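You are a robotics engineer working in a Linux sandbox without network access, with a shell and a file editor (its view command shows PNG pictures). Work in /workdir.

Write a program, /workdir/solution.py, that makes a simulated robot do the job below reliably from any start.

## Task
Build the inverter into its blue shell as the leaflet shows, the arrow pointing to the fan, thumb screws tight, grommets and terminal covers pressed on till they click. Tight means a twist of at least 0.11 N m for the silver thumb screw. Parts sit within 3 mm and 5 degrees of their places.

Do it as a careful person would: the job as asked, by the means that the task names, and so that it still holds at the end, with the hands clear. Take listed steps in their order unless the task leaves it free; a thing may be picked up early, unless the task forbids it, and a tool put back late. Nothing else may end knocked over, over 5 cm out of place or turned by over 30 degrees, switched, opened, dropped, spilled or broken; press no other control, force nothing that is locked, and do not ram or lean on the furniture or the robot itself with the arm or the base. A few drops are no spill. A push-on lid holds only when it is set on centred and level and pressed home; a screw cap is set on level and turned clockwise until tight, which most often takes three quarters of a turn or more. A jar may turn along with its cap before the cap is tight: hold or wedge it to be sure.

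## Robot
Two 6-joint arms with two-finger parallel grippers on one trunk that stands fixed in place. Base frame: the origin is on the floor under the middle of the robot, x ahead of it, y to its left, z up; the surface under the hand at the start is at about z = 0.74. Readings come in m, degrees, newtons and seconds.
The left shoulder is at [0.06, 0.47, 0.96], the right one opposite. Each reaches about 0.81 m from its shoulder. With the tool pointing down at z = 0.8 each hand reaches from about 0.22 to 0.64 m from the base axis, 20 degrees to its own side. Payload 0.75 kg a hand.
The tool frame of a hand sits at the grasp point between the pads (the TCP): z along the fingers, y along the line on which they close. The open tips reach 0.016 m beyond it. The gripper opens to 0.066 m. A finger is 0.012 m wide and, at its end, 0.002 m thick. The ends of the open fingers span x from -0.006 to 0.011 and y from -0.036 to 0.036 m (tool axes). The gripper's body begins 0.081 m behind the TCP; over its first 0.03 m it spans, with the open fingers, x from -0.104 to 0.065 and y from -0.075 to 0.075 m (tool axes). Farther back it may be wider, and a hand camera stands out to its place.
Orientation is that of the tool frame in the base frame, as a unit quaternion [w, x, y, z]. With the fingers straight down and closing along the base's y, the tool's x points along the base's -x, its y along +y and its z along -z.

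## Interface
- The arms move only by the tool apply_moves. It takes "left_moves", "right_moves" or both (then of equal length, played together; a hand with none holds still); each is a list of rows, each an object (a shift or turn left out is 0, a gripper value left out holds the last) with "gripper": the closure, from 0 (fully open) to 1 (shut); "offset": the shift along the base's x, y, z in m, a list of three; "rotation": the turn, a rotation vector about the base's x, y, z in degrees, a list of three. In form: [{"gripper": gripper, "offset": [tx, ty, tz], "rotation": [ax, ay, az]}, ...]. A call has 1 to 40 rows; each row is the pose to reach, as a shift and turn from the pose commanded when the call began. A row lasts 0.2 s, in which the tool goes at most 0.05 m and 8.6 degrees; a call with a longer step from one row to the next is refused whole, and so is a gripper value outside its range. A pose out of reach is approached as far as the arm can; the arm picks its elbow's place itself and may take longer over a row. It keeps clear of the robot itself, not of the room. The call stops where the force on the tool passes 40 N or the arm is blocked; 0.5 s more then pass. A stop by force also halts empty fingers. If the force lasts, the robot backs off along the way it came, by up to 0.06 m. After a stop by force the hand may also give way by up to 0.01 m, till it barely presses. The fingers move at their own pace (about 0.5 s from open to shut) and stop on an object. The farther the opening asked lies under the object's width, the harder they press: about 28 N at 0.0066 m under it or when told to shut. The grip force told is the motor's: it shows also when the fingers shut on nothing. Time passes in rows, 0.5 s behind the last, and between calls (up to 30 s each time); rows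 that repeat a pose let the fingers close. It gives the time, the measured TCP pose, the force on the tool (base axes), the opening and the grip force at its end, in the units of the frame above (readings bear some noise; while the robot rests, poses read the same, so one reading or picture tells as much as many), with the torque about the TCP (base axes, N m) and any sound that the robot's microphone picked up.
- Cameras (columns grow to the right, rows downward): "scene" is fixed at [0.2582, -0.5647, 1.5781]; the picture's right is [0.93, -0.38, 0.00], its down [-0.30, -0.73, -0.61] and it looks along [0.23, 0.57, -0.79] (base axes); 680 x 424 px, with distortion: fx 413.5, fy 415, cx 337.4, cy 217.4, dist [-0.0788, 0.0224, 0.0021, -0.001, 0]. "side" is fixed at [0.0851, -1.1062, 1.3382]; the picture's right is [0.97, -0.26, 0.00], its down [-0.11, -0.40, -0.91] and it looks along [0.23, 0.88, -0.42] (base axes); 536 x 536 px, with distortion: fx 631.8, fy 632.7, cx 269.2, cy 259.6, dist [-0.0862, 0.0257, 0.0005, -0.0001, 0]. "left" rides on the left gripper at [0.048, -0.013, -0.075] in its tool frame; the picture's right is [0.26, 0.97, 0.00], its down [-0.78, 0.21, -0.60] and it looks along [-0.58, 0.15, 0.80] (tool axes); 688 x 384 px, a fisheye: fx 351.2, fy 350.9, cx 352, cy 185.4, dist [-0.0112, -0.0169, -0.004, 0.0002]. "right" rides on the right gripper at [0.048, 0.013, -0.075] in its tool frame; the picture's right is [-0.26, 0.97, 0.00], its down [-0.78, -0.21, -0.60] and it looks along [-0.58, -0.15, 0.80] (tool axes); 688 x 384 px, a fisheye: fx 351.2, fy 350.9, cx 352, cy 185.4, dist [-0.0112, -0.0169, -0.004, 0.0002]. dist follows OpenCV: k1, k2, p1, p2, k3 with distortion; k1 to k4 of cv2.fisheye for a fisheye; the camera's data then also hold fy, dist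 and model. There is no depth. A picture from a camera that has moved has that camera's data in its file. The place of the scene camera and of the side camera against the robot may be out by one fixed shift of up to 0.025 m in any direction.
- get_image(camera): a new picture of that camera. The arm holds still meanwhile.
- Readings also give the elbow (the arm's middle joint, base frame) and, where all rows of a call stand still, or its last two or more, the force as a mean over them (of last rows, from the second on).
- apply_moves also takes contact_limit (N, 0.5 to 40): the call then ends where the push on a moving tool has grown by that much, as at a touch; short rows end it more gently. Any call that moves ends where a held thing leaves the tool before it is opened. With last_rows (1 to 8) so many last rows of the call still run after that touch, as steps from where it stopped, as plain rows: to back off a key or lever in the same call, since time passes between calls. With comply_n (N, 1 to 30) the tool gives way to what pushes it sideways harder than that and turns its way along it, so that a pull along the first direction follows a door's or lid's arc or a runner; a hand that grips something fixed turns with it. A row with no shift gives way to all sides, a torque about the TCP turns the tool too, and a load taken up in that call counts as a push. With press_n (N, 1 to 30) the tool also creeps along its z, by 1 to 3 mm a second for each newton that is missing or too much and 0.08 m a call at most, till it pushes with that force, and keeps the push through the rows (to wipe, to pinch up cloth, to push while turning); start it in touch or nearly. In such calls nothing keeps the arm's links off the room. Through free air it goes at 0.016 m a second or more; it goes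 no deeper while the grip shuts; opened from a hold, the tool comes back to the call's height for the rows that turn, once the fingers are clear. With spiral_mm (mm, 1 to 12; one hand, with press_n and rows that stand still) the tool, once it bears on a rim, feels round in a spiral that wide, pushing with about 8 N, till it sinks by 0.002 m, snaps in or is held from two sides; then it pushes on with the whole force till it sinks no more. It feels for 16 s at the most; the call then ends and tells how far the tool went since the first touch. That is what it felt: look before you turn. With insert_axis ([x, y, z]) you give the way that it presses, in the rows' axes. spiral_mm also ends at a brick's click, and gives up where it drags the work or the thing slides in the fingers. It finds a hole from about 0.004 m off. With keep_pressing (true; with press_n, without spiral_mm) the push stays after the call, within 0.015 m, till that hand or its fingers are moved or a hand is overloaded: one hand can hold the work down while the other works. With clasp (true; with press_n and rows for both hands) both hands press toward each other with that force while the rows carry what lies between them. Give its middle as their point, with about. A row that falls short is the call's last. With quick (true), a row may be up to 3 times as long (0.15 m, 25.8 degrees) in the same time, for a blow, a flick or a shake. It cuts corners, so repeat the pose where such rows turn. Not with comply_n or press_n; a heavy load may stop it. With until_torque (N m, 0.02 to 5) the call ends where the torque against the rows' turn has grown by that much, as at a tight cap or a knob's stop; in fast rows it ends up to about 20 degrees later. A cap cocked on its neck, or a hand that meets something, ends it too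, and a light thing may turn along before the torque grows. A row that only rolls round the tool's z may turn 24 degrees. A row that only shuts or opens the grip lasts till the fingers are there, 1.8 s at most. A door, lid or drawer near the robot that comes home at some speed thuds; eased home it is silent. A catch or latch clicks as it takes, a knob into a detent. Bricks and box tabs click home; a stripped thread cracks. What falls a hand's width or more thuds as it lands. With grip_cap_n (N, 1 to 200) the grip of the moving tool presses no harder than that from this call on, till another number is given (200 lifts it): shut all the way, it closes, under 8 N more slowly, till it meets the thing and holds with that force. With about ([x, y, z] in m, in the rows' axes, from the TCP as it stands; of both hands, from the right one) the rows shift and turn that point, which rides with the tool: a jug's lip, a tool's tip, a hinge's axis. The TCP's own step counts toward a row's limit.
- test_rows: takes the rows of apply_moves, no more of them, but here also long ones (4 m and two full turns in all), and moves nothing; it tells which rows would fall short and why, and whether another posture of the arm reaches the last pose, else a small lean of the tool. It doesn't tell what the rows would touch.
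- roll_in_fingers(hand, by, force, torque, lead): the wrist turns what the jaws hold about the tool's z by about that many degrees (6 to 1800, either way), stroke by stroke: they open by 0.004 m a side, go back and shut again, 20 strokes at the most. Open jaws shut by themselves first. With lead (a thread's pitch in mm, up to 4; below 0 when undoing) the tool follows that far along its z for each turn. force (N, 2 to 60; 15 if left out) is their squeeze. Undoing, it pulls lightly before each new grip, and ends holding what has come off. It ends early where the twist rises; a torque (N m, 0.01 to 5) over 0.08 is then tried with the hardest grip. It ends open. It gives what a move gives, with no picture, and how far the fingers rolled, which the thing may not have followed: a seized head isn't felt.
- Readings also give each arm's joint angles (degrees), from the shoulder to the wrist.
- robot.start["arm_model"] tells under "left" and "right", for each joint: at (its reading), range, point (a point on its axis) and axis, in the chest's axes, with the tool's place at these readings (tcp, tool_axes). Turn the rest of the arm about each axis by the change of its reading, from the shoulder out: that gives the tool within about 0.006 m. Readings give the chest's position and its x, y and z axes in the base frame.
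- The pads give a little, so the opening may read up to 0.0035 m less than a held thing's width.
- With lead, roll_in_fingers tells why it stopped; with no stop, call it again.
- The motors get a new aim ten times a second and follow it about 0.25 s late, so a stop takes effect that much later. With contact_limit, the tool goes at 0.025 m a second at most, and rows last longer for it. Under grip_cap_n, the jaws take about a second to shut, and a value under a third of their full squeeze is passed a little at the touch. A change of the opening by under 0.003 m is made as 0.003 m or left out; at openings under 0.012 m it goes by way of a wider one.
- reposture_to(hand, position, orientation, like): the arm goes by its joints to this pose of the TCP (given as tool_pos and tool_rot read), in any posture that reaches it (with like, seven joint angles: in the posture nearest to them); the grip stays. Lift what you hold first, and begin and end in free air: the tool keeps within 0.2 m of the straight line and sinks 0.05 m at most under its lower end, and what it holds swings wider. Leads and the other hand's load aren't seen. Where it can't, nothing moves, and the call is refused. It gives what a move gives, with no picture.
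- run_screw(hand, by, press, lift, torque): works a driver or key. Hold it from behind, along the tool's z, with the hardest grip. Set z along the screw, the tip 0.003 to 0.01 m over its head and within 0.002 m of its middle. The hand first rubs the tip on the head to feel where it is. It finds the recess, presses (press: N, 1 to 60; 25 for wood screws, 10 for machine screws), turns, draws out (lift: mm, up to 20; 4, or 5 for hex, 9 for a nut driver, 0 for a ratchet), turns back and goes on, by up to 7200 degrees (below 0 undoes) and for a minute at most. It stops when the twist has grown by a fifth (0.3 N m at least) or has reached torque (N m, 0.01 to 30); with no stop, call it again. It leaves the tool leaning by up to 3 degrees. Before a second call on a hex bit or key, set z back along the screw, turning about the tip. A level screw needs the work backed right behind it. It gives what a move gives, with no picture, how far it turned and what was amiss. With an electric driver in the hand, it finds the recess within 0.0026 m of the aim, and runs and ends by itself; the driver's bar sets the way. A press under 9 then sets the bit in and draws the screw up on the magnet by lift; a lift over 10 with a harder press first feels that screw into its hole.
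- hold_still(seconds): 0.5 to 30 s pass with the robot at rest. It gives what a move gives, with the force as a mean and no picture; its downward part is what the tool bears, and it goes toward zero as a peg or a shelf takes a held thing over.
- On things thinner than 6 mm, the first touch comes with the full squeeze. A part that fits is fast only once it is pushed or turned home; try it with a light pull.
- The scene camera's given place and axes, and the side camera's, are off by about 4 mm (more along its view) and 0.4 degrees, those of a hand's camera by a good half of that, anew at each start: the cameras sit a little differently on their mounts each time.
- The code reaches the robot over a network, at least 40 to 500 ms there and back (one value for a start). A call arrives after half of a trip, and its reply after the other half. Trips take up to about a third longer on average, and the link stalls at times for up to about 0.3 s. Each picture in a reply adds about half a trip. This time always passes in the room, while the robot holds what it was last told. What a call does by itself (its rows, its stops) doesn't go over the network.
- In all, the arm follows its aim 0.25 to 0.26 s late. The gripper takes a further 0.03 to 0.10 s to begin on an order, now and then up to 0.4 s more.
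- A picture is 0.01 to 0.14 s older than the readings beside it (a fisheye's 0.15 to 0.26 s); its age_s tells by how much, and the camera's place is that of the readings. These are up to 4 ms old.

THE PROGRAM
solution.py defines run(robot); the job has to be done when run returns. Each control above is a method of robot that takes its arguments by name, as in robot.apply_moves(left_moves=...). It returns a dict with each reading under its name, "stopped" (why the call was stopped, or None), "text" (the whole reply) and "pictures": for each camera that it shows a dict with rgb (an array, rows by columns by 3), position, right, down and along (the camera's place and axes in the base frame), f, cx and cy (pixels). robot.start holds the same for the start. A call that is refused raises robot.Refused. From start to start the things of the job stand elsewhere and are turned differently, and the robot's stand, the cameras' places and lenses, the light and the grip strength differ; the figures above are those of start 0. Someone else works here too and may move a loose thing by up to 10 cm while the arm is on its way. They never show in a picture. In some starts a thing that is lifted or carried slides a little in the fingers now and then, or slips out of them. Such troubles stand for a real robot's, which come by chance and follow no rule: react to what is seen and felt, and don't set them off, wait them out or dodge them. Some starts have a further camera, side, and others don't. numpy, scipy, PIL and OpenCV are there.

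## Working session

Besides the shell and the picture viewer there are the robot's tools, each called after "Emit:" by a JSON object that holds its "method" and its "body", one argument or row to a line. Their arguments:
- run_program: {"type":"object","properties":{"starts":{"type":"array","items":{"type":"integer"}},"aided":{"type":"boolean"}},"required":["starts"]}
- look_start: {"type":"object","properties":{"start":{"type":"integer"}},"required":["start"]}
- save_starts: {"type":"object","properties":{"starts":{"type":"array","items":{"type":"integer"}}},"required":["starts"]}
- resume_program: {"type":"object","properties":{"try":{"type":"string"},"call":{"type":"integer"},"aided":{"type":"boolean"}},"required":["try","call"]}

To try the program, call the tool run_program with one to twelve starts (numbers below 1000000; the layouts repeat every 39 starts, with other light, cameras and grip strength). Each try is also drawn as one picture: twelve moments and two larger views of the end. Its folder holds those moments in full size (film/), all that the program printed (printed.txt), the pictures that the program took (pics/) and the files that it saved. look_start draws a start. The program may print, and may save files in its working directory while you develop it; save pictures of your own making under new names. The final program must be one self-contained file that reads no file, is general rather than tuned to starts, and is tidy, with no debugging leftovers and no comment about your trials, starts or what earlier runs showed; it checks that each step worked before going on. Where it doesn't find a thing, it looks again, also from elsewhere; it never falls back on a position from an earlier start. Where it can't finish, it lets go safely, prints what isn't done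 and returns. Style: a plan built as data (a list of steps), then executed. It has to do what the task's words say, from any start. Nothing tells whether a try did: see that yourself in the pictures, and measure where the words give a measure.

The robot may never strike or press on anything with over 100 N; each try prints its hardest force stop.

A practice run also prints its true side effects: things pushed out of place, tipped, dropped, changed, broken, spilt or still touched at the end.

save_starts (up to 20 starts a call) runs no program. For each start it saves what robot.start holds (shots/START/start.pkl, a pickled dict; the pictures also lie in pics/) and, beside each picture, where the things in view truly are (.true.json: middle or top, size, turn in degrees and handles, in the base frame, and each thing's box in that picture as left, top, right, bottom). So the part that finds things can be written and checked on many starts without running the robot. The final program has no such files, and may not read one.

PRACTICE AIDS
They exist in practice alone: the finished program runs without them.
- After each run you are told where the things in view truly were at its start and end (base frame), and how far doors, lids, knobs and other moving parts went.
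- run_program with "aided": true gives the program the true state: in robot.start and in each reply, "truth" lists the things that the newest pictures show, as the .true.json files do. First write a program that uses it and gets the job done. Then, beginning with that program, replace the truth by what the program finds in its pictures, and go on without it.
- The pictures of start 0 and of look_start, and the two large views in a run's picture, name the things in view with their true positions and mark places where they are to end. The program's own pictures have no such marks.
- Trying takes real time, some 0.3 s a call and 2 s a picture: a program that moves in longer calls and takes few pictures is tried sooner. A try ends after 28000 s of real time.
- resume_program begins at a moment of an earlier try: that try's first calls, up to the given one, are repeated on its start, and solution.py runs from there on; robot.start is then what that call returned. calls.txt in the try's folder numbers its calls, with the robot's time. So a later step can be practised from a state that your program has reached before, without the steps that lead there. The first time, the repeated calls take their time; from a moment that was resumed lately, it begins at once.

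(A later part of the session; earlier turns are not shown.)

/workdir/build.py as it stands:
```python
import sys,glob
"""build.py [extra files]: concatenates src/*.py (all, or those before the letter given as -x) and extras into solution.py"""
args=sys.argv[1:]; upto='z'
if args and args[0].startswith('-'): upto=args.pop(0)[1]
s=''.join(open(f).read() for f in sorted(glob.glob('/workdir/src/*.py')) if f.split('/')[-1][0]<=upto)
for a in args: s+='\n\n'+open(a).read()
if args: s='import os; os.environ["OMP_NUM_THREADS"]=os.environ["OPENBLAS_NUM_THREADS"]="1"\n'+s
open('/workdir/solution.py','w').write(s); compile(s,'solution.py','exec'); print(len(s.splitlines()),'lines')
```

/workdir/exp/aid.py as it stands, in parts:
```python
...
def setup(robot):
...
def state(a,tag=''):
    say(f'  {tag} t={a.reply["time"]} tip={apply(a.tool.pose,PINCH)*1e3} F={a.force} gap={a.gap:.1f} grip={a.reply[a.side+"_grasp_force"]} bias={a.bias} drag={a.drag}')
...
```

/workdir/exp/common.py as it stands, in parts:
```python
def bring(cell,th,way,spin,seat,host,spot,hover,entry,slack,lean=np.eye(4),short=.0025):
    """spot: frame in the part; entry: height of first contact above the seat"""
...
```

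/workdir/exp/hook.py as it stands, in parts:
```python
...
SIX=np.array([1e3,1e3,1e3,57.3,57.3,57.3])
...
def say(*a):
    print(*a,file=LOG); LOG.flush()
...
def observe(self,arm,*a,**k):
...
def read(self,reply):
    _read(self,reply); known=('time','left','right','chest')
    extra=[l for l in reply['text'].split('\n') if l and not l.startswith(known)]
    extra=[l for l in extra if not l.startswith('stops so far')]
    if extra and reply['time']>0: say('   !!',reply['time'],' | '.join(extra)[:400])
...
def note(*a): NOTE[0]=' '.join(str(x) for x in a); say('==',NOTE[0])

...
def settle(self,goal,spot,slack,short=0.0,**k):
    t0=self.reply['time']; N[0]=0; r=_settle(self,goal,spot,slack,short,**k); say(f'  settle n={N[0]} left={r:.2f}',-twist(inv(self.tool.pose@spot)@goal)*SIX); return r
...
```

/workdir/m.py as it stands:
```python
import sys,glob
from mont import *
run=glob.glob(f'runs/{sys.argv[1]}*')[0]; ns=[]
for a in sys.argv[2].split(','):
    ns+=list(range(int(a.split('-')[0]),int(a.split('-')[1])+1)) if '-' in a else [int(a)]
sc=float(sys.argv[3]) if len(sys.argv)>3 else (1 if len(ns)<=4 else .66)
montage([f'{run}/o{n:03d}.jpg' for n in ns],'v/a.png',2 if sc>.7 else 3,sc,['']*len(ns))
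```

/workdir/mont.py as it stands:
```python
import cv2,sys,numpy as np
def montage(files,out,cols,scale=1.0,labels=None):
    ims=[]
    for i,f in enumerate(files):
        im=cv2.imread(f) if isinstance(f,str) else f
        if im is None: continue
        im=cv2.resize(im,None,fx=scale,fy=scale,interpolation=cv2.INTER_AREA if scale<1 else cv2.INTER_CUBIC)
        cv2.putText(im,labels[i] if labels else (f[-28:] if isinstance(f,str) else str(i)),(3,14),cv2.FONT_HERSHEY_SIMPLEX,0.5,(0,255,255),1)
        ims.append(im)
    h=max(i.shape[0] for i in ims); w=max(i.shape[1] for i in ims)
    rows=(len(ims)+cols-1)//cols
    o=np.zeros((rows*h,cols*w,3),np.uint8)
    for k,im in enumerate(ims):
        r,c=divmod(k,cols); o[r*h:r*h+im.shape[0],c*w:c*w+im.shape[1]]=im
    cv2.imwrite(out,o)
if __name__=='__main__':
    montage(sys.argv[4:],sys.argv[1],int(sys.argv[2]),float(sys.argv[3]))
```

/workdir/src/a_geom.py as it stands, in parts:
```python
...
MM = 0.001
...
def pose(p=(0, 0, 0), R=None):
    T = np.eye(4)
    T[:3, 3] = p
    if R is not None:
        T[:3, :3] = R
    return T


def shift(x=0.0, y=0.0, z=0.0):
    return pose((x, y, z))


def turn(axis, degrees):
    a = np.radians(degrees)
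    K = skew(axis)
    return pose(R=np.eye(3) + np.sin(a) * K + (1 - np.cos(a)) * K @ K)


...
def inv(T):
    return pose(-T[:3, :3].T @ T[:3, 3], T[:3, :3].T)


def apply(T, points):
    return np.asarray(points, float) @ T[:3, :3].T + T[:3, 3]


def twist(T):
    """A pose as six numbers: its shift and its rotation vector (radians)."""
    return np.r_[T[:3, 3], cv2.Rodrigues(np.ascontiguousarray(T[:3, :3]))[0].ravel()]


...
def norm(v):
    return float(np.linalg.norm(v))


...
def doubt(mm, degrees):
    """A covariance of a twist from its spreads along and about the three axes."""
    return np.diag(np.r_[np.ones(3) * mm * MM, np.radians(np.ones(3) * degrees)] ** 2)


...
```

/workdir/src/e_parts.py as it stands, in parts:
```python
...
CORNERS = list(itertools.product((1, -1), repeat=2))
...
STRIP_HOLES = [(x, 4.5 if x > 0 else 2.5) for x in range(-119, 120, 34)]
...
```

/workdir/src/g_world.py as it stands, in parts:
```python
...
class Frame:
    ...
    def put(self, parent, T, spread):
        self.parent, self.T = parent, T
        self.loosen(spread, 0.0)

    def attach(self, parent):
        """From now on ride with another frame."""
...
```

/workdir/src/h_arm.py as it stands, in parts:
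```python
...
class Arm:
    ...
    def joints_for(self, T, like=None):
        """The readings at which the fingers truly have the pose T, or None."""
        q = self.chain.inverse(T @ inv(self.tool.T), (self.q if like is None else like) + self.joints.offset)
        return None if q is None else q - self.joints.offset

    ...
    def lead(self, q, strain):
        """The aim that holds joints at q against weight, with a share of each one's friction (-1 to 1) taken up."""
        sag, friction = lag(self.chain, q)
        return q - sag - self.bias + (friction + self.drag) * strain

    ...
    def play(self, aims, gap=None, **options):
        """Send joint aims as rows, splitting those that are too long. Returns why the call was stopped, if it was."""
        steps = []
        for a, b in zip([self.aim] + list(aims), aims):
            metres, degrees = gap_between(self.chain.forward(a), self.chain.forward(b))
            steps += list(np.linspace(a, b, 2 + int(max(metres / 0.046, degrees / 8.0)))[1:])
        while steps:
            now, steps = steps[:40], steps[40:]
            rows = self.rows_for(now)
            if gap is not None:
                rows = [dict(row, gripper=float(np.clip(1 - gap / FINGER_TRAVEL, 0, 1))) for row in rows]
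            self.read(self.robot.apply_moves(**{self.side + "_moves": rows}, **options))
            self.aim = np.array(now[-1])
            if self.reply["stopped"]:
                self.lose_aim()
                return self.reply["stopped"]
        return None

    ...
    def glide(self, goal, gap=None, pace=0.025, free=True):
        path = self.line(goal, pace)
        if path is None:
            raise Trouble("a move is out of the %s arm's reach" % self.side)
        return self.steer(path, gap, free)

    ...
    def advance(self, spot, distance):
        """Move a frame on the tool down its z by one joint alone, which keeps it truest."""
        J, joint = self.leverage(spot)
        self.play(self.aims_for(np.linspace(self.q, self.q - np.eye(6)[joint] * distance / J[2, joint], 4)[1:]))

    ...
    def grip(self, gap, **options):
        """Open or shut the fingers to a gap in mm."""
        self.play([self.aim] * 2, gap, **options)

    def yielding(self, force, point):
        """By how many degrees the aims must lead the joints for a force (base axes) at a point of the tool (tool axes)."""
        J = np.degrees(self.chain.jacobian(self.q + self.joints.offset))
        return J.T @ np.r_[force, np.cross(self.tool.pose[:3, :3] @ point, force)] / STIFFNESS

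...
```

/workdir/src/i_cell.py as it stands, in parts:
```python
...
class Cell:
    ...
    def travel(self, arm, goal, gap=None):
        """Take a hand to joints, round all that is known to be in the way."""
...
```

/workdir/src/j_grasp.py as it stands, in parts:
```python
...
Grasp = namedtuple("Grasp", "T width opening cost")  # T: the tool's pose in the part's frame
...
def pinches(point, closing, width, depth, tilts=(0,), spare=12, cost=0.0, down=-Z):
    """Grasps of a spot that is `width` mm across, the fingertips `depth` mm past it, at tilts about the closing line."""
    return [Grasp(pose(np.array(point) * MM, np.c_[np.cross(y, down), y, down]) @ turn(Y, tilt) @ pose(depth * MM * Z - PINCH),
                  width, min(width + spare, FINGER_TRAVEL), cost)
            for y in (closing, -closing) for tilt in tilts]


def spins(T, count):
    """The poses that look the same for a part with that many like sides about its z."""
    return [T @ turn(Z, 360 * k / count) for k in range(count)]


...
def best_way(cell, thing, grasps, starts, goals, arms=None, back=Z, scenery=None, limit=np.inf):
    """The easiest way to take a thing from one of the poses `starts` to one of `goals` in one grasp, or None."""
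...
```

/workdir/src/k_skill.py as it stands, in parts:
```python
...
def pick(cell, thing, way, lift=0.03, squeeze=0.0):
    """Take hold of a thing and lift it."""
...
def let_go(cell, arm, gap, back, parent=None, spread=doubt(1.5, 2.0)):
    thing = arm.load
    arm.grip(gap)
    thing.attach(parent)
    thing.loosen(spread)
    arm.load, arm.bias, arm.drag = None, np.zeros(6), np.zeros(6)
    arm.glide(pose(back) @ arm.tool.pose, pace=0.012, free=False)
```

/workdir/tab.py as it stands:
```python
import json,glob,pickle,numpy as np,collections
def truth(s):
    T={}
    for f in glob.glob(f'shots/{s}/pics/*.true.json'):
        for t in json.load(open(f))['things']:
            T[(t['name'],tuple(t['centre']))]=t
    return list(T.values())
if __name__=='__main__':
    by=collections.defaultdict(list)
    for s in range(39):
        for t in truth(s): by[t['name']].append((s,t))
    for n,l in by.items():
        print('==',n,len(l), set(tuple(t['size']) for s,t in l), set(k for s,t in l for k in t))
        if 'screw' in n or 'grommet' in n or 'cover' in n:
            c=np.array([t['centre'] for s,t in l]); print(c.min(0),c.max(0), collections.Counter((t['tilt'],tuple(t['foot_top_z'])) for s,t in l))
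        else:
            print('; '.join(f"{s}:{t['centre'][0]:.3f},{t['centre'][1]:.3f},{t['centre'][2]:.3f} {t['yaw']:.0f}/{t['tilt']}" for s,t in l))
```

```bash
cd /workdir; python - <<'E'
from tab import *
for s in range(39):
    T=truth(s); g=lambda k:[t for t in T if k in t['name']]
    l=g('liner')[0]['centre']; sh=g('lower')[0]; b=g('board')[0]; u=g('upper')[0]; p=g('pad')[0]
    print(s,'d=%.2f,%.2f'%(l[0]-.475,l[1]-.295),'shell %.2f,%.2f %4.0f'%(*sh['centre'][:2],sh['yaw']),'board %.2f,%.2f %4.0f'%(*b['centre'][:2],b['yaw']),'upper %.2f,%.2f %4.0f'%(*u['centre'][:2],u['yaw']),'pad',p['tilt'],'fan',g('fan')[0]['yaw'],g('outlet')[0]['yaw'],len(g('screw')),len(g('grommet')),len(g('cover')))
print(json.dumps(truth(27)[0]))
E
```

```text
0 d=0.00,0.00 shell 0.48,0.05  -45 board 0.35,0.29    5 upper 0.34,-0.25  -90 pad 0 fan 180.0 0.0 4 4 1
1 d=-0.05,0.05 shell 0.46,0.06 -118 board 0.27,0.41  167 upper 0.35,-0.38  -24 pad 48 fan 180.0 0.0 4 4 1
2 d=0.00,0.00 shell 0.55,0.02   97 board 0.33,0.35  179 upper 0.37,-0.34  -88 pad 0 fan -180.0 0.0 4 4 1
3 d=0.00,0.00 shell 0.50,0.03   30 board 0.33,0.27 -176 upper 0.36,-0.43   63 pad 0 fan 180.0 0.0 4 4 1
4 d=0.05,0.10 shell 0.51,0.12  -90 board 0.43,0.39   -1 upper 0.48,-0.35    5 pad 0 fan 180.0 0.0 4 4 1
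5 d=0.00,0.00 shell 0.50,0.07  144 board 0.34,0.38  -91 upper 0.31,-0.27  -85 pad 46 fan -180.0 0.0 4 4 1
6 d=0.00,0.10 shell 0.44,0.13   87 board 0.35,0.47    6 upper 0.31,-0.19  -88 pad 0 fan 180.0 0.0 4 4 1
7 d=-0.05,-0.05 shell 0.46,-0.05  -83 board 0.29,0.29    2 upper 0.30,-0.39  107 pad 166 fan -180.0 0.0 4 4 1
8 d=0.00,0.00 shell 0.46,0.02  -90 board 0.36,0.33 -172 upper 0.33,-0.26 -113 pad 0 fan 180.0 0.0 4 4 1
9 d=-0.05,-0.05 shell 0.41,-0.03  -90 board 0.29,0.28    3 upper 0.30,-0.33  -84 pad 0 fan -180.0 0.0 4 4 1
10 d=0.10,0.00 shell 0.60,0.06 -174 board 0.42,0.34    1 upper 0.54,-0.45  -87 pad 0 fan 180.0 0.0 4 4 1
11 d=0.00,0.00 shell 0.50,0.05  -76 board 0.32,0.28  -88 upper 0.37,-0.32  -90 pad 0 fan -180.0 0.0 4 4 1
12 d=-0.05,-0.05 shell 0.41,-0.03  -90 board 0.27,0.28   16 upper 0.28,-0.36  101 pad 49 fan 180.0 0.0 4 4 1
13 d=0.05,0.05 shell 0.56,0.08    4 board 0.40,0.40  162 upper 0.45,-0.27   97 pad 0 fan 180.0 0.0 4 4 1
14 d=0.00,-0.05 shell 0.49,-0.05  -85 board 0.34,0.29 -153 upper 0.39,-0.46   -1 pad 90 fan 180.0 0.0 4 4 1
15 d=-0.05,-0.05 shell 0.45,0.02  -25 board 0.30,0.29  -30 upper 0.29,-0.34  -89 pad 45 fan 180.0 0.0 4 4 1
16 d=-0.05,-0.05 shell 0.41,-0.03  -90 board 0.28,0.31  -38 upper 0.27,-0.39  -72 pad 68 fan -180.0 0.0 4 4 1
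17 d=0.10,0.00 shell 0.59,0.06  119 board 0.42,0.30   82 upper 0.43,-0.30  -81 pad 0 fan 180.0 0.0 4 4 1
18 d=-0.05,-0.05 shell 0.49,0.01  -98 board 0.26,0.23    9 upper 0.33,-0.42   79 pad 0 fan -180.0 0.0 4 4 1
19 d=-0.05,0.10 shell 0.40,0.12   87 board 0.26,0.41    3 upper 0.24,-0.25   88 pad 47 fan 180.0 0.0 4 4 1
20 d=-0.05,-0.05 shell 0.41,-0.03  -90 board 0.30,0.22 -176 upper 0.32,-0.40  -94 pad 0 fan 180.0 0.0 4 4 1
21 d=-0.05,0.10 shell 0.44,0.17  -78 board 0.32,0.47   -3 upper 0.30,-0.19  -86 pad 0 fan 180.0 0.0 4 4 1
22 d=0.00,0.00 shell 0.48,0.05 -133 board 0.35,0.37   -1 upper 0.31,-0.27   83 pad 0 fan 180.0 0.0 4 4 1
23 d=-0.05,-0.05 shell 0.46,0.00   94 board 0.29,0.32 -176 upper 0.32,-0.32 -107 pad 168 fan 180.0 0.0 4 4 1
24 d=-0.05,0.05 shell 0.43,0.05  -95 board 0.29,0.37  -87 upper 0.32,-0.28   99 pad 180 fan -180.0 0.0 4 4 1
25 d=0.05,0.10 shell 0.48,0.14  -88 board 0.40,0.42   12 upper 0.38,-0.23 -104 pad 0 fan 180.0 0.0 4 4 1
26 d=0.00,0.10 shell 0.44,0.12   80 board 0.36,0.39   -4 upper 0.35,-0.17  -90 pad 0 fan -180.0 0.0 4 4 1
27 d=-0.05,-0.05 shell 0.39,-0.06   91 board 0.30,0.24  -19 upper 0.34,-0.47   93 pad 0 fan 180.0 0.0 4 4 1
28 d=-0.05,0.05 shell 0.41,0.04  -97 board 0.29,0.36 -156 upper 0.33,-0.27   85 pad 0 fan -180.0 0.0 4 4 1
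29 d=0.05,0.10 shell 0.51,0.10  171 board 0.41,0.44    4 upper 0.40,-0.16  -87 pad 64 fan 180.0 0.0 4 4 1
30 d=0.00,-0.10 shell 0.45,-0.09   91 board 0.33,0.16   66 upper 0.34,-0.41  -74 pad 0 fan -180.0 0.0 4 4 1
31 d=0.00,0.00 shell 0.46,0.00  -89 board 0.34,0.39  -31 upper 0.29,-0.36   96 pad 0 fan 180.0 0.0 4 4 1
32 d=0.00,-0.05 shell 0.46,-0.02  -82 board 0.33,0.29  -13 upper 0.39,-0.36   97 pad 0 fan 180.0 0.0 4 4 1
33 d=-0.05,0.05 shell 0.46,0.07  176 board 0.27,0.31 -163 upper 0.31,-0.21   61 pad 59 fan 180.0 0.0 4 4 1
34 d=0.05,0.00 shell 0.52,0.04  -93 board 0.42,0.41 -174 upper 0.38,-0.32  -95 pad 0 fan -180.0 0.0 4 4 1
35 d=0.00,0.00 shell 0.46,0.02  -90 board 0.32,0.36   -8 upper 0.38,-0.33 -104 pad 45 fan 180.0 0.0 4 4 1
36 d=0.00,0.10 shell 0.46,0.12  -90 board 0.32,0.43  164 upper 0.40,-0.22   87 pad 41 fan 180.0 0.0 4 4 1
37 d=0.05,0.15 shell 0.54,0.16   74 board 0.41,0.50   -1 upper 0.37,-0.20  106 pad 170 fan 180.0 0.0 4 4 1
38 d=0.00,0.00 shell 0.47,0.00  -89 board 0.36,0.37  -11 upper 0.37,-0.32   91 pad 0 fan -180.0 0.0 4 4 1
{"name": "blue lower shell", "centre": [0.388, -0.063, 0.769], "size": [0.236, 0.144, 0.059], "yaw": 91.0, "tilt": 0, "foot_top_z": [0.74, 0.799], "box": [116, -13, 324, 146]}
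```

```bash
cd /workdir; cat >> exp/hook.py <<'E'

def watch(robot):
    g=robot.get_image
    def get_image(**k):
        r=g(**k); CALLS['truth']=r.get('truth',[]); return r
    try: robot.get_image=get_image
    except Exception as e: say('cannot wrap',e)
def true_near(name,p):
    c=[t for t in CALLS.get('truth',[]) if name in t['name']]
    if not c: return None
    t=min(c,key=lambda t:norm(np.array(t['centre'])-p[:3])); return t['centre'],t['yaw'],t['tilt']
E
python - <<'E'
import re
s=open('/workdir/src/h_arm.py').read()
s=s.replace("""            steps += list(np.linspace(a, b, 2 + int(max(metres / 0.046, degrees / 8.0)))[1:])""","""            steps += list(np.linspace(a, b, 2 + int(max(metres / 0.046, degrees / (8.0 if (a - b)[:5].any() else 22.0))))[1:])""")
open('/workdir/src/h_arm.py','w').write(s)
E
cat > exp/e6.py <<'E'
def run(robot):
    watch(robot)
    cell,P=setup(robot); shell=P['lower'][0]; up=P['upper'][0]; L,R=cell.arms; st=P['strip'][0]
    up.attach(shell)
    G=pinches((0,0,0),Y,14.8,3,(45,-45,55,-55,35,-35),spare=12)[:6]
    slots=[shift(x*MM,0,.014+.0075) for x,r in STRIP_HOLES if r<3]
    holes=[shift(a*.101,b*.0375,.031+.0075) for a,b in CORNERS]
    top=[Grasp(turn(X,180)@shift(z=.0055-.016),14.8,28,0)]
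    for n in range(2):
        ways=[(best_way(cell,g,G,[g.pose@turn(Z,k*180) for k in (0,1)],[T for h in slots for T in spins(st.pose@shift(z=.004)@h,12)]),g) for g in P['screw']]
        say([w[0] and round(w[0].cost,2) for w in ways]); ways=[w for w in ways if w[0]]
        if not ways: break
        way,th=min(ways,key=lambda w:w[0].cost); a=way.arm; P['screw'].remove(th)
        tr=lambda: true_near('screw',th.pose[:3,3])
        seat=shift(z=-.004)@inv(st.pose)@way.place.pose; slots=[h for h in slots if norm((h-seat)[:3,3])>.01]
        note('screw',n,a.side,round(way.cost,2),way.pick.q.round(),way.place.q.round())
        spin=pick(cell,th,way); state(a,'picked'); say('  inhand',twist(way.grasp.T@th.T@spin)*SIX,tr())
        goal,where,S=bring(cell,th,way,spin,seat,st,shift(z=-.0175),.03,.010,(.35,.35,1.2,2,2,5)); say(tr(),true_near('strip',st.pose[:3,3]))
        a.advance(S(),.0025+.003); state(a,f'advanced {where()}'); cell.observe(a); say('  seen',where(),tr())
        a.glide(goal(.002),pace=.002,free=False); state(a,f'down {where()}'); cell.observe(a); say('  seen',where(),tr())
        a.grip(19); cell.observe(a)
        let_go(cell,a,way.grasp.opening,-.03*a.tool.pose[:3,2]+.01*Z,st,doubt(1,5)); th.put(st,seat,doubt([.7,.7,.3],[2,2,.1])); cell.observe(a); say('  result',twist(inv(seat)@th.T)*SIX,tr())
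        w=best_way(cell,th,top,spins(th.pose,24),[T for h in holes for T in spins(up.pose@shift(z=.004)@h,12)])
        if not w: say('no top grasp'); continue
        a=w.arm; seat=shift(z=-.004)@inv(up.pose)@w.place.pose; holes=[h for h in holes if norm((h-seat)[:3,3])>.01]
        note('top',a.side,w.pick.q.round(),w.place.q.round())
        spin=pick(cell,th,w); state(a,'picked'); say('  inhand',twist(w.grasp.T@th.T@spin)*SIX,tr())
        q=w.place.q.copy(); d=a.chain.sense*(-140*a.chain.sense-q[5]); 
        seat=seat@turn(Z,-d); q[5]=-140*a.chain.sense; w=w._replace(place=w.place._replace(q=q))
        goal,where,S=bring(cell,th,w,spin,seat,up,shift(z=-.0175),.03,.010,(.35,.35,1.2,1,1,9)); say(tr(),true_near('upper',up.pose[:3,3]),true_near('lower',up.pose[:3,3]),a.q)
        a.advance(S(),.0025+.002); state(a,f'advanced {where()}'); cell.observe(a); say('  seen',where(),tr())
        base=a.aim; tip=S()[:3,3]
        for F in (4,8,12):
            a.play([base+a.yielding(-F*Z,tip)]*3); state(a,f'F={F} {where()}'); cell.observe(a); say('   ',tr())
        e6=np.eye(6)[5]*a.chain.sense
        def stroke(total,parts):
            for k in range(parts):
                a.play([a.aim+e6*total/parts]*2); say(f'   roll aim={a.aim[5]:.2f} q={a.q[5]:.2f} lag={(a.aim-a.q)[5]*a.chain.sense:.2f} M={a.reply[a.side+"_moment"]} F={a.force} gap={a.gap:.1f} tip={apply(a.tool.pose,[0,0,.016])*1e3}')
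            cell.observe(a); say('   ',tr(),true_near('upper',up.pose[:3,3]))
        stroke(280,4)
        a.play([a.lead(a.q,0)]*2); a.grip(24); th.attach(up); a.load=None; cell.observe(a); say('   released',tr())
        for k in range(11):
            a.play([a.aim-e6*280]*2); a.grip(0); stroke(280,4)
            if abs((a.aim-a.q)[5])>1.6: break
            a.grip(24)
        a.grip(24); a.glide(shift(z=.04)@a.tool.pose,free=False); cell.observe(a); say('  end',tr())
E
python build.py exp/hook.py exp/aid.py exp/common.py exp/e6.py
```

```text
1370 lines
```

Emit:
{"method": "resume_program", "body": {
  "try": "014_start27",
  "call": 123,
  "aided": true
}}

```text
start 27: the program ran to its end; ended at 271 s after 20 calls; force stops 0; side effects: none; picture: runs/016_start27/film.png
truly, at the start (base frame, m): blue lower shell middle [0.388, -0.063, 0.769], turned 91.0 degrees; pale green insulating liner middle [0.425, 0.245, 0.758], turned -90.0 degrees; tested circuit board middle [0.298, 0.236, 0.764], turned -19.0 degrees; pink thermal pad middle [0.49, 0.241, 0.745], turned -88.0 degrees; blue finned upper shell middle [0.343, -0.472, 0.761], turned 93.0 degrees; black fan end middle [0.47, -0.249, 0.771], turned 180.0 degrees; black outlet end middle [0.47, -0.32, 0.77], turned 0.0 degrees; black rubber grommet middle [0.54, -0.044, 0.749], turned 99.0 degrees; silver thumb screw middle [0.323, 0.105, 0.747], turned 103.0 degrees; black rubber grommet middle [0.537, 0.005, 0.749], turned -156.0 degrees; silver thumb screw middle [0.258, -0.213, 0.747], turned -85.0 degrees; black rubber grommet middle [0.218, 0.037, 0.749], turned 100.0 degrees; silver thumb screw middle [0.402, 0.094, 0.747], turned -140.0 degrees; black rubber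 grommet middle [0.21, -0.059, 0.749], turned -29.0 degrees; silver thumb screw middle [0.354, -0.299, 0.747], turned -62.0 degrees; black terminal cover middle [0.659, -0.304, 0.749], turned 76.0 degrees
truly, at the end (base frame, m): blue lower shell middle [0.389, -0.062, 0.769], turned 91.0 degrees; pale green insulating liner middle [0.425, 0.245, 0.758], turned -90.0 degrees; tested circuit board middle [0.298, 0.236, 0.764], turned -19.0 degrees; pink thermal pad middle [0.49, 0.241, 0.745], turned -88.0 degrees; blue finned upper shell middle [0.39, -0.063, 0.791], turned -89.0 degrees; black fan end middle [0.39, -0.179, 0.771], turned 1.0 degrees; black outlet end middle [0.388, 0.043, 0.77], turned -179.0 degrees; black rubber grommet middle [0.54, -0.044, 0.749], turned 99.0 degrees; silver thumb screw middle [0.323, 0.105, 0.747], turned 103.0 degrees; black rubber grommet middle [0.537, 0.005, 0.749], turned -156.0 degrees; silver thumb screw middle [0.258, -0.213, 0.747], turned -85.0 degrees; black rubber grommet middle [0.218, 0.037, 0.749], turned 100.0 degrees; silver thumb screw middle [0.402, 0.094, 0.747], turned -140.0 degrees; black rubber grommet middle [0.21, -0.059, 0.749], turned -29.0 degrees; silver thumb screw middle [0.354, -0.299, 0.747], turned -62.0 degrees; black terminal cover middle [0.659, -0.304, 0.749], turned 76.0 degrees
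```

```bash
cd /workdir; cat runs/016_start27/log.txt | cut -c1-260 | tail -20; python m.py 016 1-6
```

```text
== calib
 o1 l board:0.42/20.2 liner:0.78/13.0 | 
 o2 l lower:0.47/14.8 strip:0.99/15.8 fan:0.91/14.5 | upper:0.23(239)
 o3 l lower:0.92/1.0 upper:0.84/1.9 board:0.57/1.5 liner:0.88/1.8 rack:0.83/2.6 fan:0.89/1.2 | screw:0.23(141) screw:0.31(95)
 o4 r  | 
 o5 r lower:0.65/10.9 strip:0.97/11.0 upper:0.72/10.1 fan:0.92/10.6 | 
 o6 r lower:0.87/2.1 strip:0.92/2.0 upper:0.76/2.0 grommet:0.93/3.3 grommet:0.95/2.6 | 
[None, None, None, None]
```

View /workdir/v/a.png

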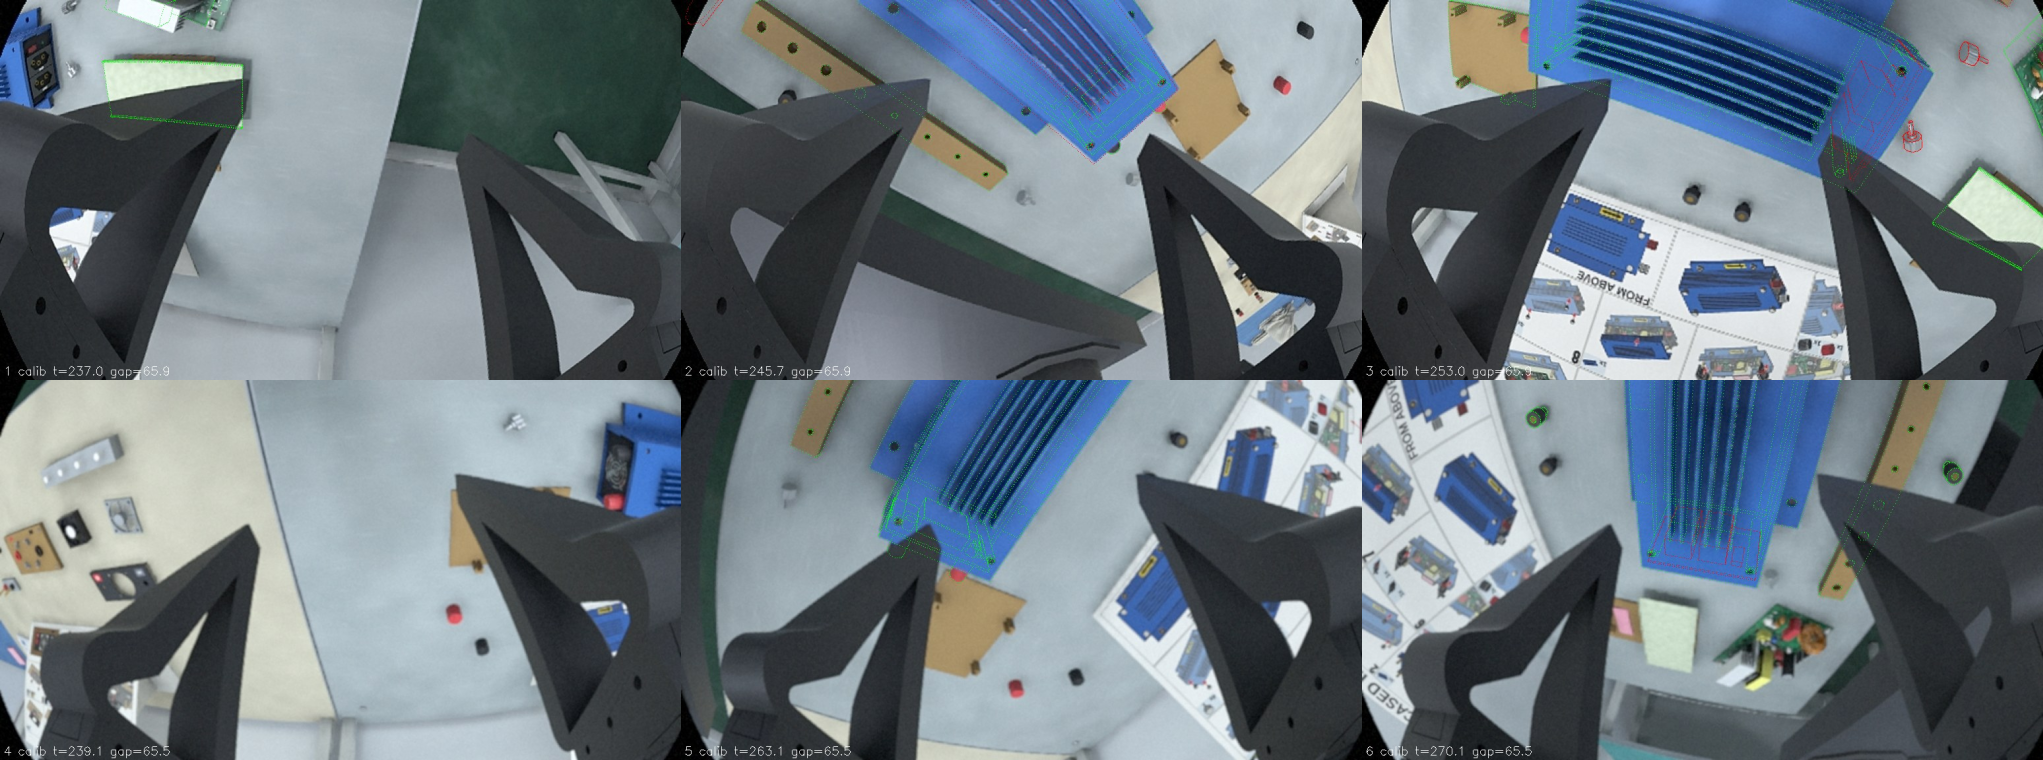

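```bash
cd /workdir; cat > exp/e6.py <<'E'
def run(robot):
    watch(robot)
    cell,P=setup(robot); shell=P['lower'][0]; up=P['upper'][0]; L,R=cell.arms; st=P['strip'][0]
    up.attach(shell)
    G=pinches((0,0,0),Y,14.8,3,(45,-45,55,-55,35,-35),spare=12)[:6]
    holes=[shift(a*.101,b*.0375,.031+.0075) for a,b in CORNERS]
    top=[Grasp(turn(X,180)@shift(z=.006-.016),14.8,28,0)]
    for n in range(2):
        ways=[(best_way(cell,g,G,[g.pose@turn(Z,k*180) for k in (0,1)],[T for h in holes for T in spins(up.pose@shift(z=.01)@h,12)]),g) for g in P['screw']]
        say([w[0] and round(w[0].cost,2) for w in ways]); ways=[w for w in ways if w[0]]
        if not ways: break
        way,th=min(ways,key=lambda w:w[0].cost); a=way.arm; P['screw'].remove(th)
        tr=lambda: true_near('screw',th.pose[:3,3])
        seat=shift(z=-.01)@inv(up.pose)@way.place.pose; holes=[h for h in holes if norm((h-seat)[:3,3])>.01]
        note('screw',n,a.side,round(way.cost,2),way.pick.q.round(),way.place.q.round())
        spin=pick(cell,th,way); state(a,'picked'); say('  inhand',twist(way.grasp.T@th.T@spin)*SIX,tr())
        goal,where,S=bring(cell,th,way,spin,seat,up,shift(z=-.0175),.03,.010,(.35,.35,1.2,2,2,5)); say(tr(),true_near('upper',up.pose[:3,3]),true_near('lower',up.pose[:3,3]), 'upper on lower',twist(up.T)*SIX)
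        a.advance(S(),.0025+.002); state(a,f'advanced {where()}'); cell.observe(a); say('  seen',where(),tr())
        base=a.aim; tip=S()[:3,3]
        for F in (3,6):
            a.play([base+a.yielding(-F*Z,tip)]*3); state(a,f'F={F} {where()}')
        cell.observe(a); say('   ',tr())
        for r in (1,2,3):
            for ang in range(0,360,90):
                d=apply(turn(Z,ang),X); a.play([base+a.yielding(-6*Z+r*d,tip)]*2); say(f'   wig {r} {ang} {where()} F={a.force}')
        a.play([base+a.yielding(-6*Z,tip)]*2); cell.observe(a); say('   ',where(),tr())
        a.play([a.lead(a.q,0)]*2)
        a.grip(17); cell.observe(a); say('   released',tr())
        let_go(cell,a,way.grasp.opening,-.03*a.tool.pose[:3,2]+.01*Z,up,doubt(1,5)); th.put(up,shift(z=.005)@seat,doubt([.7,.7,1.5],[3,3,.1])); cell.observe(a); say('  result',twist(inv(seat)@th.T)*SIX,tr())
        if tr()[0][2]<.8: continue
        w=best_way(cell,th,top,spins(up.pose@seat@shift(z=.004),12),spins(up.pose@seat@shift(z=.004),12))
        if not w: say('no top grasp'); continue
        a=w.arm; e6=np.eye(6)[5]*a.chain.sense
        q=w.pick.q.copy(); d=a.chain.sense*(-140*a.chain.sense-q[5]); q[5]=-140*a.chain.sense
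        rel0=inv(up.pose)@w.pick.pose@turn(Z,-d); g=lambda d: up.pose@rel0@top[0].T@shift(z=-d)
        note('turn',a.side,q.round()); cell.travel(a,a.joints_for(g(.03),q),28); cell.observe(a); a.glide(g(.012)); cell.observe(a); a.glide(g(0),pace=.005); tips=shift(z=.01)@turn(X,180)
        a.settle(g(0)@tips,tips,(.5,.5,.7,1,1,5)); cell.observe(a); say('   ',tr())
        def stroke(total,parts):
            for k in range(parts):
                a.play([a.aim+e6*total/parts]*2); say(f'   roll q={a.q[5]:.1f} lag={(a.aim-a.q)[5]*a.chain.sense:.2f} M={a.reply[a.side+"_moment"]} F={a.force} gap={a.gap:.1f} tip={apply(inv(up.pose@seat)@a.tool.pose,[0,0,.016])*1e3}')
                if abs((a.aim-a.q)[5])>1.9: return True
        for k in range(12):
            a.grip(0); done=stroke(280,4 if k<2 else 8)
            a.grip(24); cell.observe(a); say('   ',k,tr(),true_near('upper',up.pose[:3,3]))
            if done: break
            a.play([a.aim-e6*280]*2)
        a.glide(shift(z=.04)@a.tool.pose,free=False); cell.observe(a); say('  end',tr())
E
python build.py exp/hook.py exp/aid.py exp/common.py exp/e6.py
```

```text
1371 lines
```

Emit:
{"method": "resume_program", "body": {
  "try": "014_start27",
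  "call": 123,
  "aided": true
}}

```text
start 27: the program crashed; ended at 426 s after 118 calls; force stops 0; side effects: none; picture: runs/017_start27/film.png
truly, at the start (base frame, m): blue lower shell middle [0.388, -0.063, 0.769], turned 91.0 degrees; pale green insulating liner middle [0.425, 0.245, 0.758], turned -90.0 degrees; tested circuit board middle [0.298, 0.236, 0.764], turned -19.0 degrees; pink thermal pad middle [0.49, 0.241, 0.745], turned -88.0 degrees; blue finned upper shell middle [0.343, -0.472, 0.761], turned 93.0 degrees; black fan end middle [0.47, -0.249, 0.771], turned 180.0 degrees; black outlet end middle [0.47, -0.32, 0.77], turned 0.0 degrees; black rubber grommet middle [0.54, -0.044, 0.749], turned 99.0 degrees; silver thumb screw middle [0.323, 0.105, 0.747], turned 103.0 degrees; black rubber grommet middle [0.537, 0.005, 0.749], turned -156.0 degrees; silver thumb screw middle [0.258, -0.213, 0.747], turned -85.0 degrees; black rubber grommet middle [0.218, 0.037, 0.749], turned 100.0 degrees; silver thumb screw middle [0.402, 0.094, 0.747], turned -140.0 degrees; black rubber grommet middle [0.21, -0.059, 0.749], turned -29.0 degrees; silver thumb screw middle [0.354, -0.299, 0.747], turned -62.0 degrees; black terminal cover middle [0.659, -0.304, 0.749], turned 76.0 degrees
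truly, at the end (base frame, m): blue lower shell middle [0.389, -0.062, 0.769], turned 91.0 degrees; pale green insulating liner middle [0.425, 0.245, 0.758], turned -90.0 degrees; tested circuit board middle [0.298, 0.236, 0.764], turned -19.0 degrees; pink thermal pad middle [0.49, 0.241, 0.745], turned -88.0 degrees; blue finned upper shell middle [0.389, -0.062, 0.791], turned -89.0 degrees; black fan end middle [0.39, -0.179, 0.771], turned 1.0 degrees; black outlet end middle [0.388, 0.043, 0.77], turned -179.0 degrees; black rubber grommet middle [0.54, -0.044, 0.749], turned 99.0 degrees; silver thumb screw middle [0.323, 0.105, 0.747], turned 103.0 degrees; black rubber grommet middle [0.537, 0.005, 0.749], turned -156.0 degrees; silver thumb screw middle [0.258, -0.213, 0.747], turned -85.0 degrees; black rubber grommet middle [0.218, 0.037, 0.749], turned 100.0 degrees; silver thumb screw middle [0.293, 0.009, 0.751], turned -11.0 degrees; black rubber grommet middle [0.21, -0.059, 0.749], turned -29.0 degrees; silver thumb screw middle [0.352, -0.164, 0.807], turned -168.0 degrees; black terminal cover middle [0.659, -0.304, 0.749], turned 76.0 degrees
Traceback (most recent call last):
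  File "solution.py", line 1370, in run
    a.play([a.aim-e6*280]*2)
    ~~~~~~^^^^^^^^^^^^^^^^^^
  File "solution.py", line 817, in play
    self.read(self.robot.apply_moves(**{self.side + "_moves": rows}, **options))
              ~~~~~~~~~~~~~~~~~~~~~~^^^^^^^^^^^^^^^^^^^^^^^^^^^^^^^^^^^^^^^^^^^
Refused: row 1 steps farther than a row can; nothing moved
```

```bash
cd /workdir; grep -v '^ o' runs/017_start27/log.txt | cut -c1-200 | tail -75
```

```text
== calib
[None, None, np.float64(2.66), np.float64(3.1)]
== screw 0 left 2.66 [  34.   54.   70.   35.   72. -124.] [38. 59. 56. 49. 93. 56.]
  settle n=1 left=1.05 [ 0.26  0.52  0.73  0.11 -0.34 -0.2 ]
  picked t=293.7 tip=[405.09  99.4  772.9 ] F=[-4.9  3.2 -1.9] gap=13.4 grip=32.5 bias=[-0.06 -0.11 -0.01 -0.08 -0.21 -0.1 ] drag=[ 0.01  0.    0.   -0.04  0.04  0.  ]
  inhand [-0.21 -0.1  -0.82 -0.14 -0.67 -0.07] ([0.399, 0.097, 0.776], -48.0, 90)
  hover [-1.09  2.19 37.27  0.06 -0.23  0.27]
  glided [-0.55  0.85 13.85  0.33  0.05  0.04]
  seen [-0.49  0.86 13.77  0.22 -0.06  0.03]
  settle n=1 left=0.72 [ 0.44 -0.89  3.36  0.01 -0.21  0.03]
  seen [ 0.32 -0.68 13.34  0.04 -0.21  0.05] sd [0.48 0.28 0.82 1.19 0.91 1.48]
  settle n=0 left=0.81 [ 0.33 -0.68  3.33  0.04 -0.21  0.05]
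([0.352, 0.038, 0.816], 33.0, 0) ([0.39, -0.063, 0.791], -89.0, 0) ([0.389, -0.062, 0.769], 91.0, 0) upper on lower [  -0.27   -1.02   30.25    0.35   -0.06 -179.96]
  advanced [-0.18  1.31  7.72  0.68 -0.11  0.11] t=310.1 tip=[349.64  36.21 816.75] F=[ 9.9 -8.7 -1.9] gap=13.4 grip=33.3 bias=[-0.04 -0.03  0.04 -0.12 -0.19 -0.08] drag=[ 0.01  0.02 -0.02 -0.04  0.04
  seen [-0.19  1.3   7.7   0.66 -0.14  0.14] ([0.35, 0.039, 0.811], 33.0, 0)
  F=3 [ 1.11  1.89  9.11  0.68 -0.52 -0.36] t=312.1 tip=[350.37  37.32 818.15] F=[-5.1  3.4  1.5] gap=13.4 grip=33.1 bias=[-0.04 -0.03  0.04 -0.12 -0.19 -0.08] drag=[ 0.01  0.02 -0.02 -0.04  0.04  0. 
  F=6 [ 2.21  2.46  6.76  0.73 -1.08 -0.44] t=313.5 tip=[350.88  38.28 815.79] F=[ 5.4 -3.6  2.5] gap=13.4 grip=33.4 bias=[-0.04 -0.03  0.04 -0.12 -0.19 -0.08] drag=[ 0.01  0.02 -0.02 -0.04  0.04  0. 
    ([0.352, 0.041, 0.81], 32.0, 1)
   wig 1 0 [ 2.25  2.29  6.73  0.7  -1.08 -0.4 ] F=[-1.6 -0.2  2.1]
   wig 1 90 [ 2.26  2.46  6.74  0.78 -1.03 -0.43] F=[ 7.5 -6.5  3.1]
   wig 1 180 [ 2.21  2.53  6.76  0.78 -0.95 -0.28] F=[10.5 -7.1  3.9]
   wig 1 270 [ 2.17  2.43  6.77  0.92 -0.92 -0.08] F=[-1.9  2.8  1.4]
   wig 2 0 [ 2.26  2.38  6.76  0.85 -0.96 -0.2 ] F=[-5.2  2.6  2.8]
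   wig 2 90 [ 2.31  2.46  6.76  0.86 -0.96 -0.2 ] F=[ 1.1 -3.9  2.8]
   wig 2 180 [ 2.22  2.51  6.76  0.86 -0.96 -0.2 ] F=[ 9.  -5.2  3.4]
   wig 2 270 [ 0.74  2.27  6.68  0.8  -0.91 -0.19] F=[ 9.7 -4.9  3.9]
   wig 3 0 [ 1.74  2.37  6.81  0.73 -0.78 -0.21] F=[ 3.2 -5.   3.7]
   wig 3 90 [ 2.1   2.73  6.9   0.88 -0.78 -0.06] F=[ 2.8 -5.1  4.4]
   wig 3 180 [ 1.36  3.32  6.9   1.09 -0.77 -0.27] F=[0.2 2.5 2.8]
   wig 3 270 [ 0.21  1.93  6.79  0.64 -0.87 -0.21] F=[ 3.5 -3.3  0.3]
    [ 0.12  1.95  6.7   0.69 -0.78 -0.22] ([0.35, 0.04, 0.81], 33.0, 1)
   released ([0.35, 0.04, 0.81], 32.0, 4)
  result [ 0. -0.  5.  0.  0.  0.] ([0.293, 0.009, 0.751], -11.0, 180)
[None, None, np.float64(3.15)]
== screw 1 right 3.15 [ 50.  32. 117. -39.  53. 142.] [ 66.  47.  80. -40.  91. -42.]
  settle n=0 left=0.93 [-0.35 -0.93 -0.26 -0.02 -0.17  0.05]
  picked t=356.6 tip=[ 350.21 -294.87  775.6 ] F=[ 1.1  0.6 -1.1] gap=13.4 grip=33.7 bias=[ 0.03 -0.07  0.11  0.14 -0.04  0.02] drag=[0. 0. 0. 0. 0. 0.]
  inhand [-0.02  0.01  0.34  0.03  0.42  0.01] ([0.354, -0.299, 0.779], -152.0, 90)
  hover [-0.46 -1.55 40.73 -0.33 -0.31  0.5 ]
  glided [ 0.95 -0.04 15.64 -0.04 -0.09 -0.05]
  seen [ 0.94 -0.08 15.74 -0.07 -0.22  0.16]
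  settle n=1 left=0.97 [ 0.65 -1.4   3.3  -0.07  0.03  0.38]
  seen [ 0.65 -1.52 13.36 -0.1   0.03  0.38] sd [0.56 0.37 1.14 1.48 2.02 1.5 ]
  settle n=1 left=0.91 [ 0.94 -1.42  3.42 -0.1  -0.08  0.26]
([0.354, -0.16, 0.814], 117.0, 0) ([0.389, -0.06, 0.791], -90.0, 0) ([0.389, -0.062, 0.769], 91.0, 0) upper on lower [ -0.37  -0.77  30.13  -0.46  -0.01 179.96]
  advanced [ 0.09 -0.15  9.29  0.38  0.31  0.26] t=374.0 tip=[ 353.78 -167.59  815.84] F=[-1.1 -0.6 -0.3] gap=13.4 grip=33.0 bias=[ 0.03 -0.08  0.07  0.11 -0.03 -0.04] drag=[ 0.    0.04  0.01 -0.01  0
  seen [ 0.13 -0.18  9.32  0.31  0.27  0.35] ([0.353, -0.162, 0.81], 117.0, 1)
  F=3 [ 0.09 -0.24  9.19  0.36  0.19  0.32] t=376.1 tip=[ 353.78 -167.55  815.72] F=[0.9 3.4 3.8] gap=13.4 grip=33.6 bias=[ 0.03 -0.08  0.07  0.11 -0.03 -0.04] drag=[ 0.    0.04  0.01 -0.01  0.    0. 
  F=6 [ 0.11 -0.2   9.15  0.37  0.08  0.22] t=377.4 tip=[ 353.75 -167.58  815.68] F=[-1.8 -4.   6.8] gap=13.4 grip=32.9 bias=[ 0.03 -0.08  0.07  0.11 -0.03 -0.04] drag=[ 0.    0.04  0.01 -0.01  0.    
    ([0.353, -0.162, 0.81], 117.0, 1)
   wig 1 0 [ 0.17 -0.17  9.28  0.38 -0.01  0.11] F=[0.  1.4 3.8]
   wig 1 90 [ 0.28 -0.27  9.17  0.3  -0.05  0.14] F=[ 2.  -0.5  5.1]
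   wig 1 180 [ 0.28 -0.26  9.17  0.29 -0.05  0.15] F=[3.9 6.  5.1]
   wig 1 270 [ 0.24 -0.13  9.16  0.29 -0.06  0.15] F=[ 4.5 10.8  7.3]
   wig 2 0 [ 0.19 -0.22  9.27  0.35 -0.03  0.24] F=[-0.3  0.8  3.8]
   wig 2 90 [ 0.25 -0.21  9.28  0.17 -0.02  0.21] F=[-0.1 -4.3  4.3]
   wig 2 180 [ 0.49 -0.18  9.14  0.17 -0.13  0.1 ] F=[3.1 0.8 4.6]
   wig 2 270 [ 0.35  0.05  9.25  0.26 -0.08  0.06] F=[-0.7 -0.9  5. ]
   wig 3 0 [-0.08 -0.28  9.25  0.26 -0.08  0.06] F=[0.3 3.9 4.2]
   wig 3 90 [ 0.58 -0.23  9.24  0.22 -0.11  0.19] F=[ 0.3 -3.   4.6]
   wig 3 180 [ 1.   -0.08  9.2   0.22 -0.22  0.08] F=[4.8 1.7 6. ]
   wig 3 270 [ 0.97  0.05  9.3   0.22 -0.22  0.08] F=[0.6 3.5 3.8]
    [ 0.99  0.09  9.31  0.25 -0.2   0.09] ([0.352, -0.161, 0.81], 116.0, 1)
   released ([0.352, -0.161, 0.81], 116.0, 0)
  result [-0.22  0.04  5.37 -0.59 -0.59  0.  ] ([0.352, -0.161, 0.81], 116.0, 0)
== turn right [  45.   25.  103.    3.   51. -140.]
  settle n=2 left=0.67 [-0.07 -0.33 -0.3   0.18 -0.15 -0.11]
    ([0.352, -0.161, 0.81], 116.0, 0)
   roll q=-69.4 lag=0.20 M=[0.09, -0.05, 0.02] F=[-0.7 -0.1 -0.3] gap=13.4 tip=[-0.34 -0.32 -1.92]
   roll q=1.0 lag=-0.10 M=[0.2, -0.11, 0.01] F=[-1.7 -0.8  0.7] gap=13.4 tip=[-0.14  0.23 -1.72]
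   roll q=71.0 lag=-0.16 M=[0.19, -0.1, -0.02] F=[-0.3 -0.4 -0.7] gap=13.4 tip=[-0.1   0.36 -1.46]
   roll q=140.7 lag=0.19 M=[0.1, -0.05, -0.02] F=[ 1.2  1.5 -0.6] gap=13.4 tip=[-0.33  0.17 -1.42]
    0 ([0.352, -0.164, 0.807], -168.0, 0) ([0.389, -0.062, 0.791], -89.0, 0)
```

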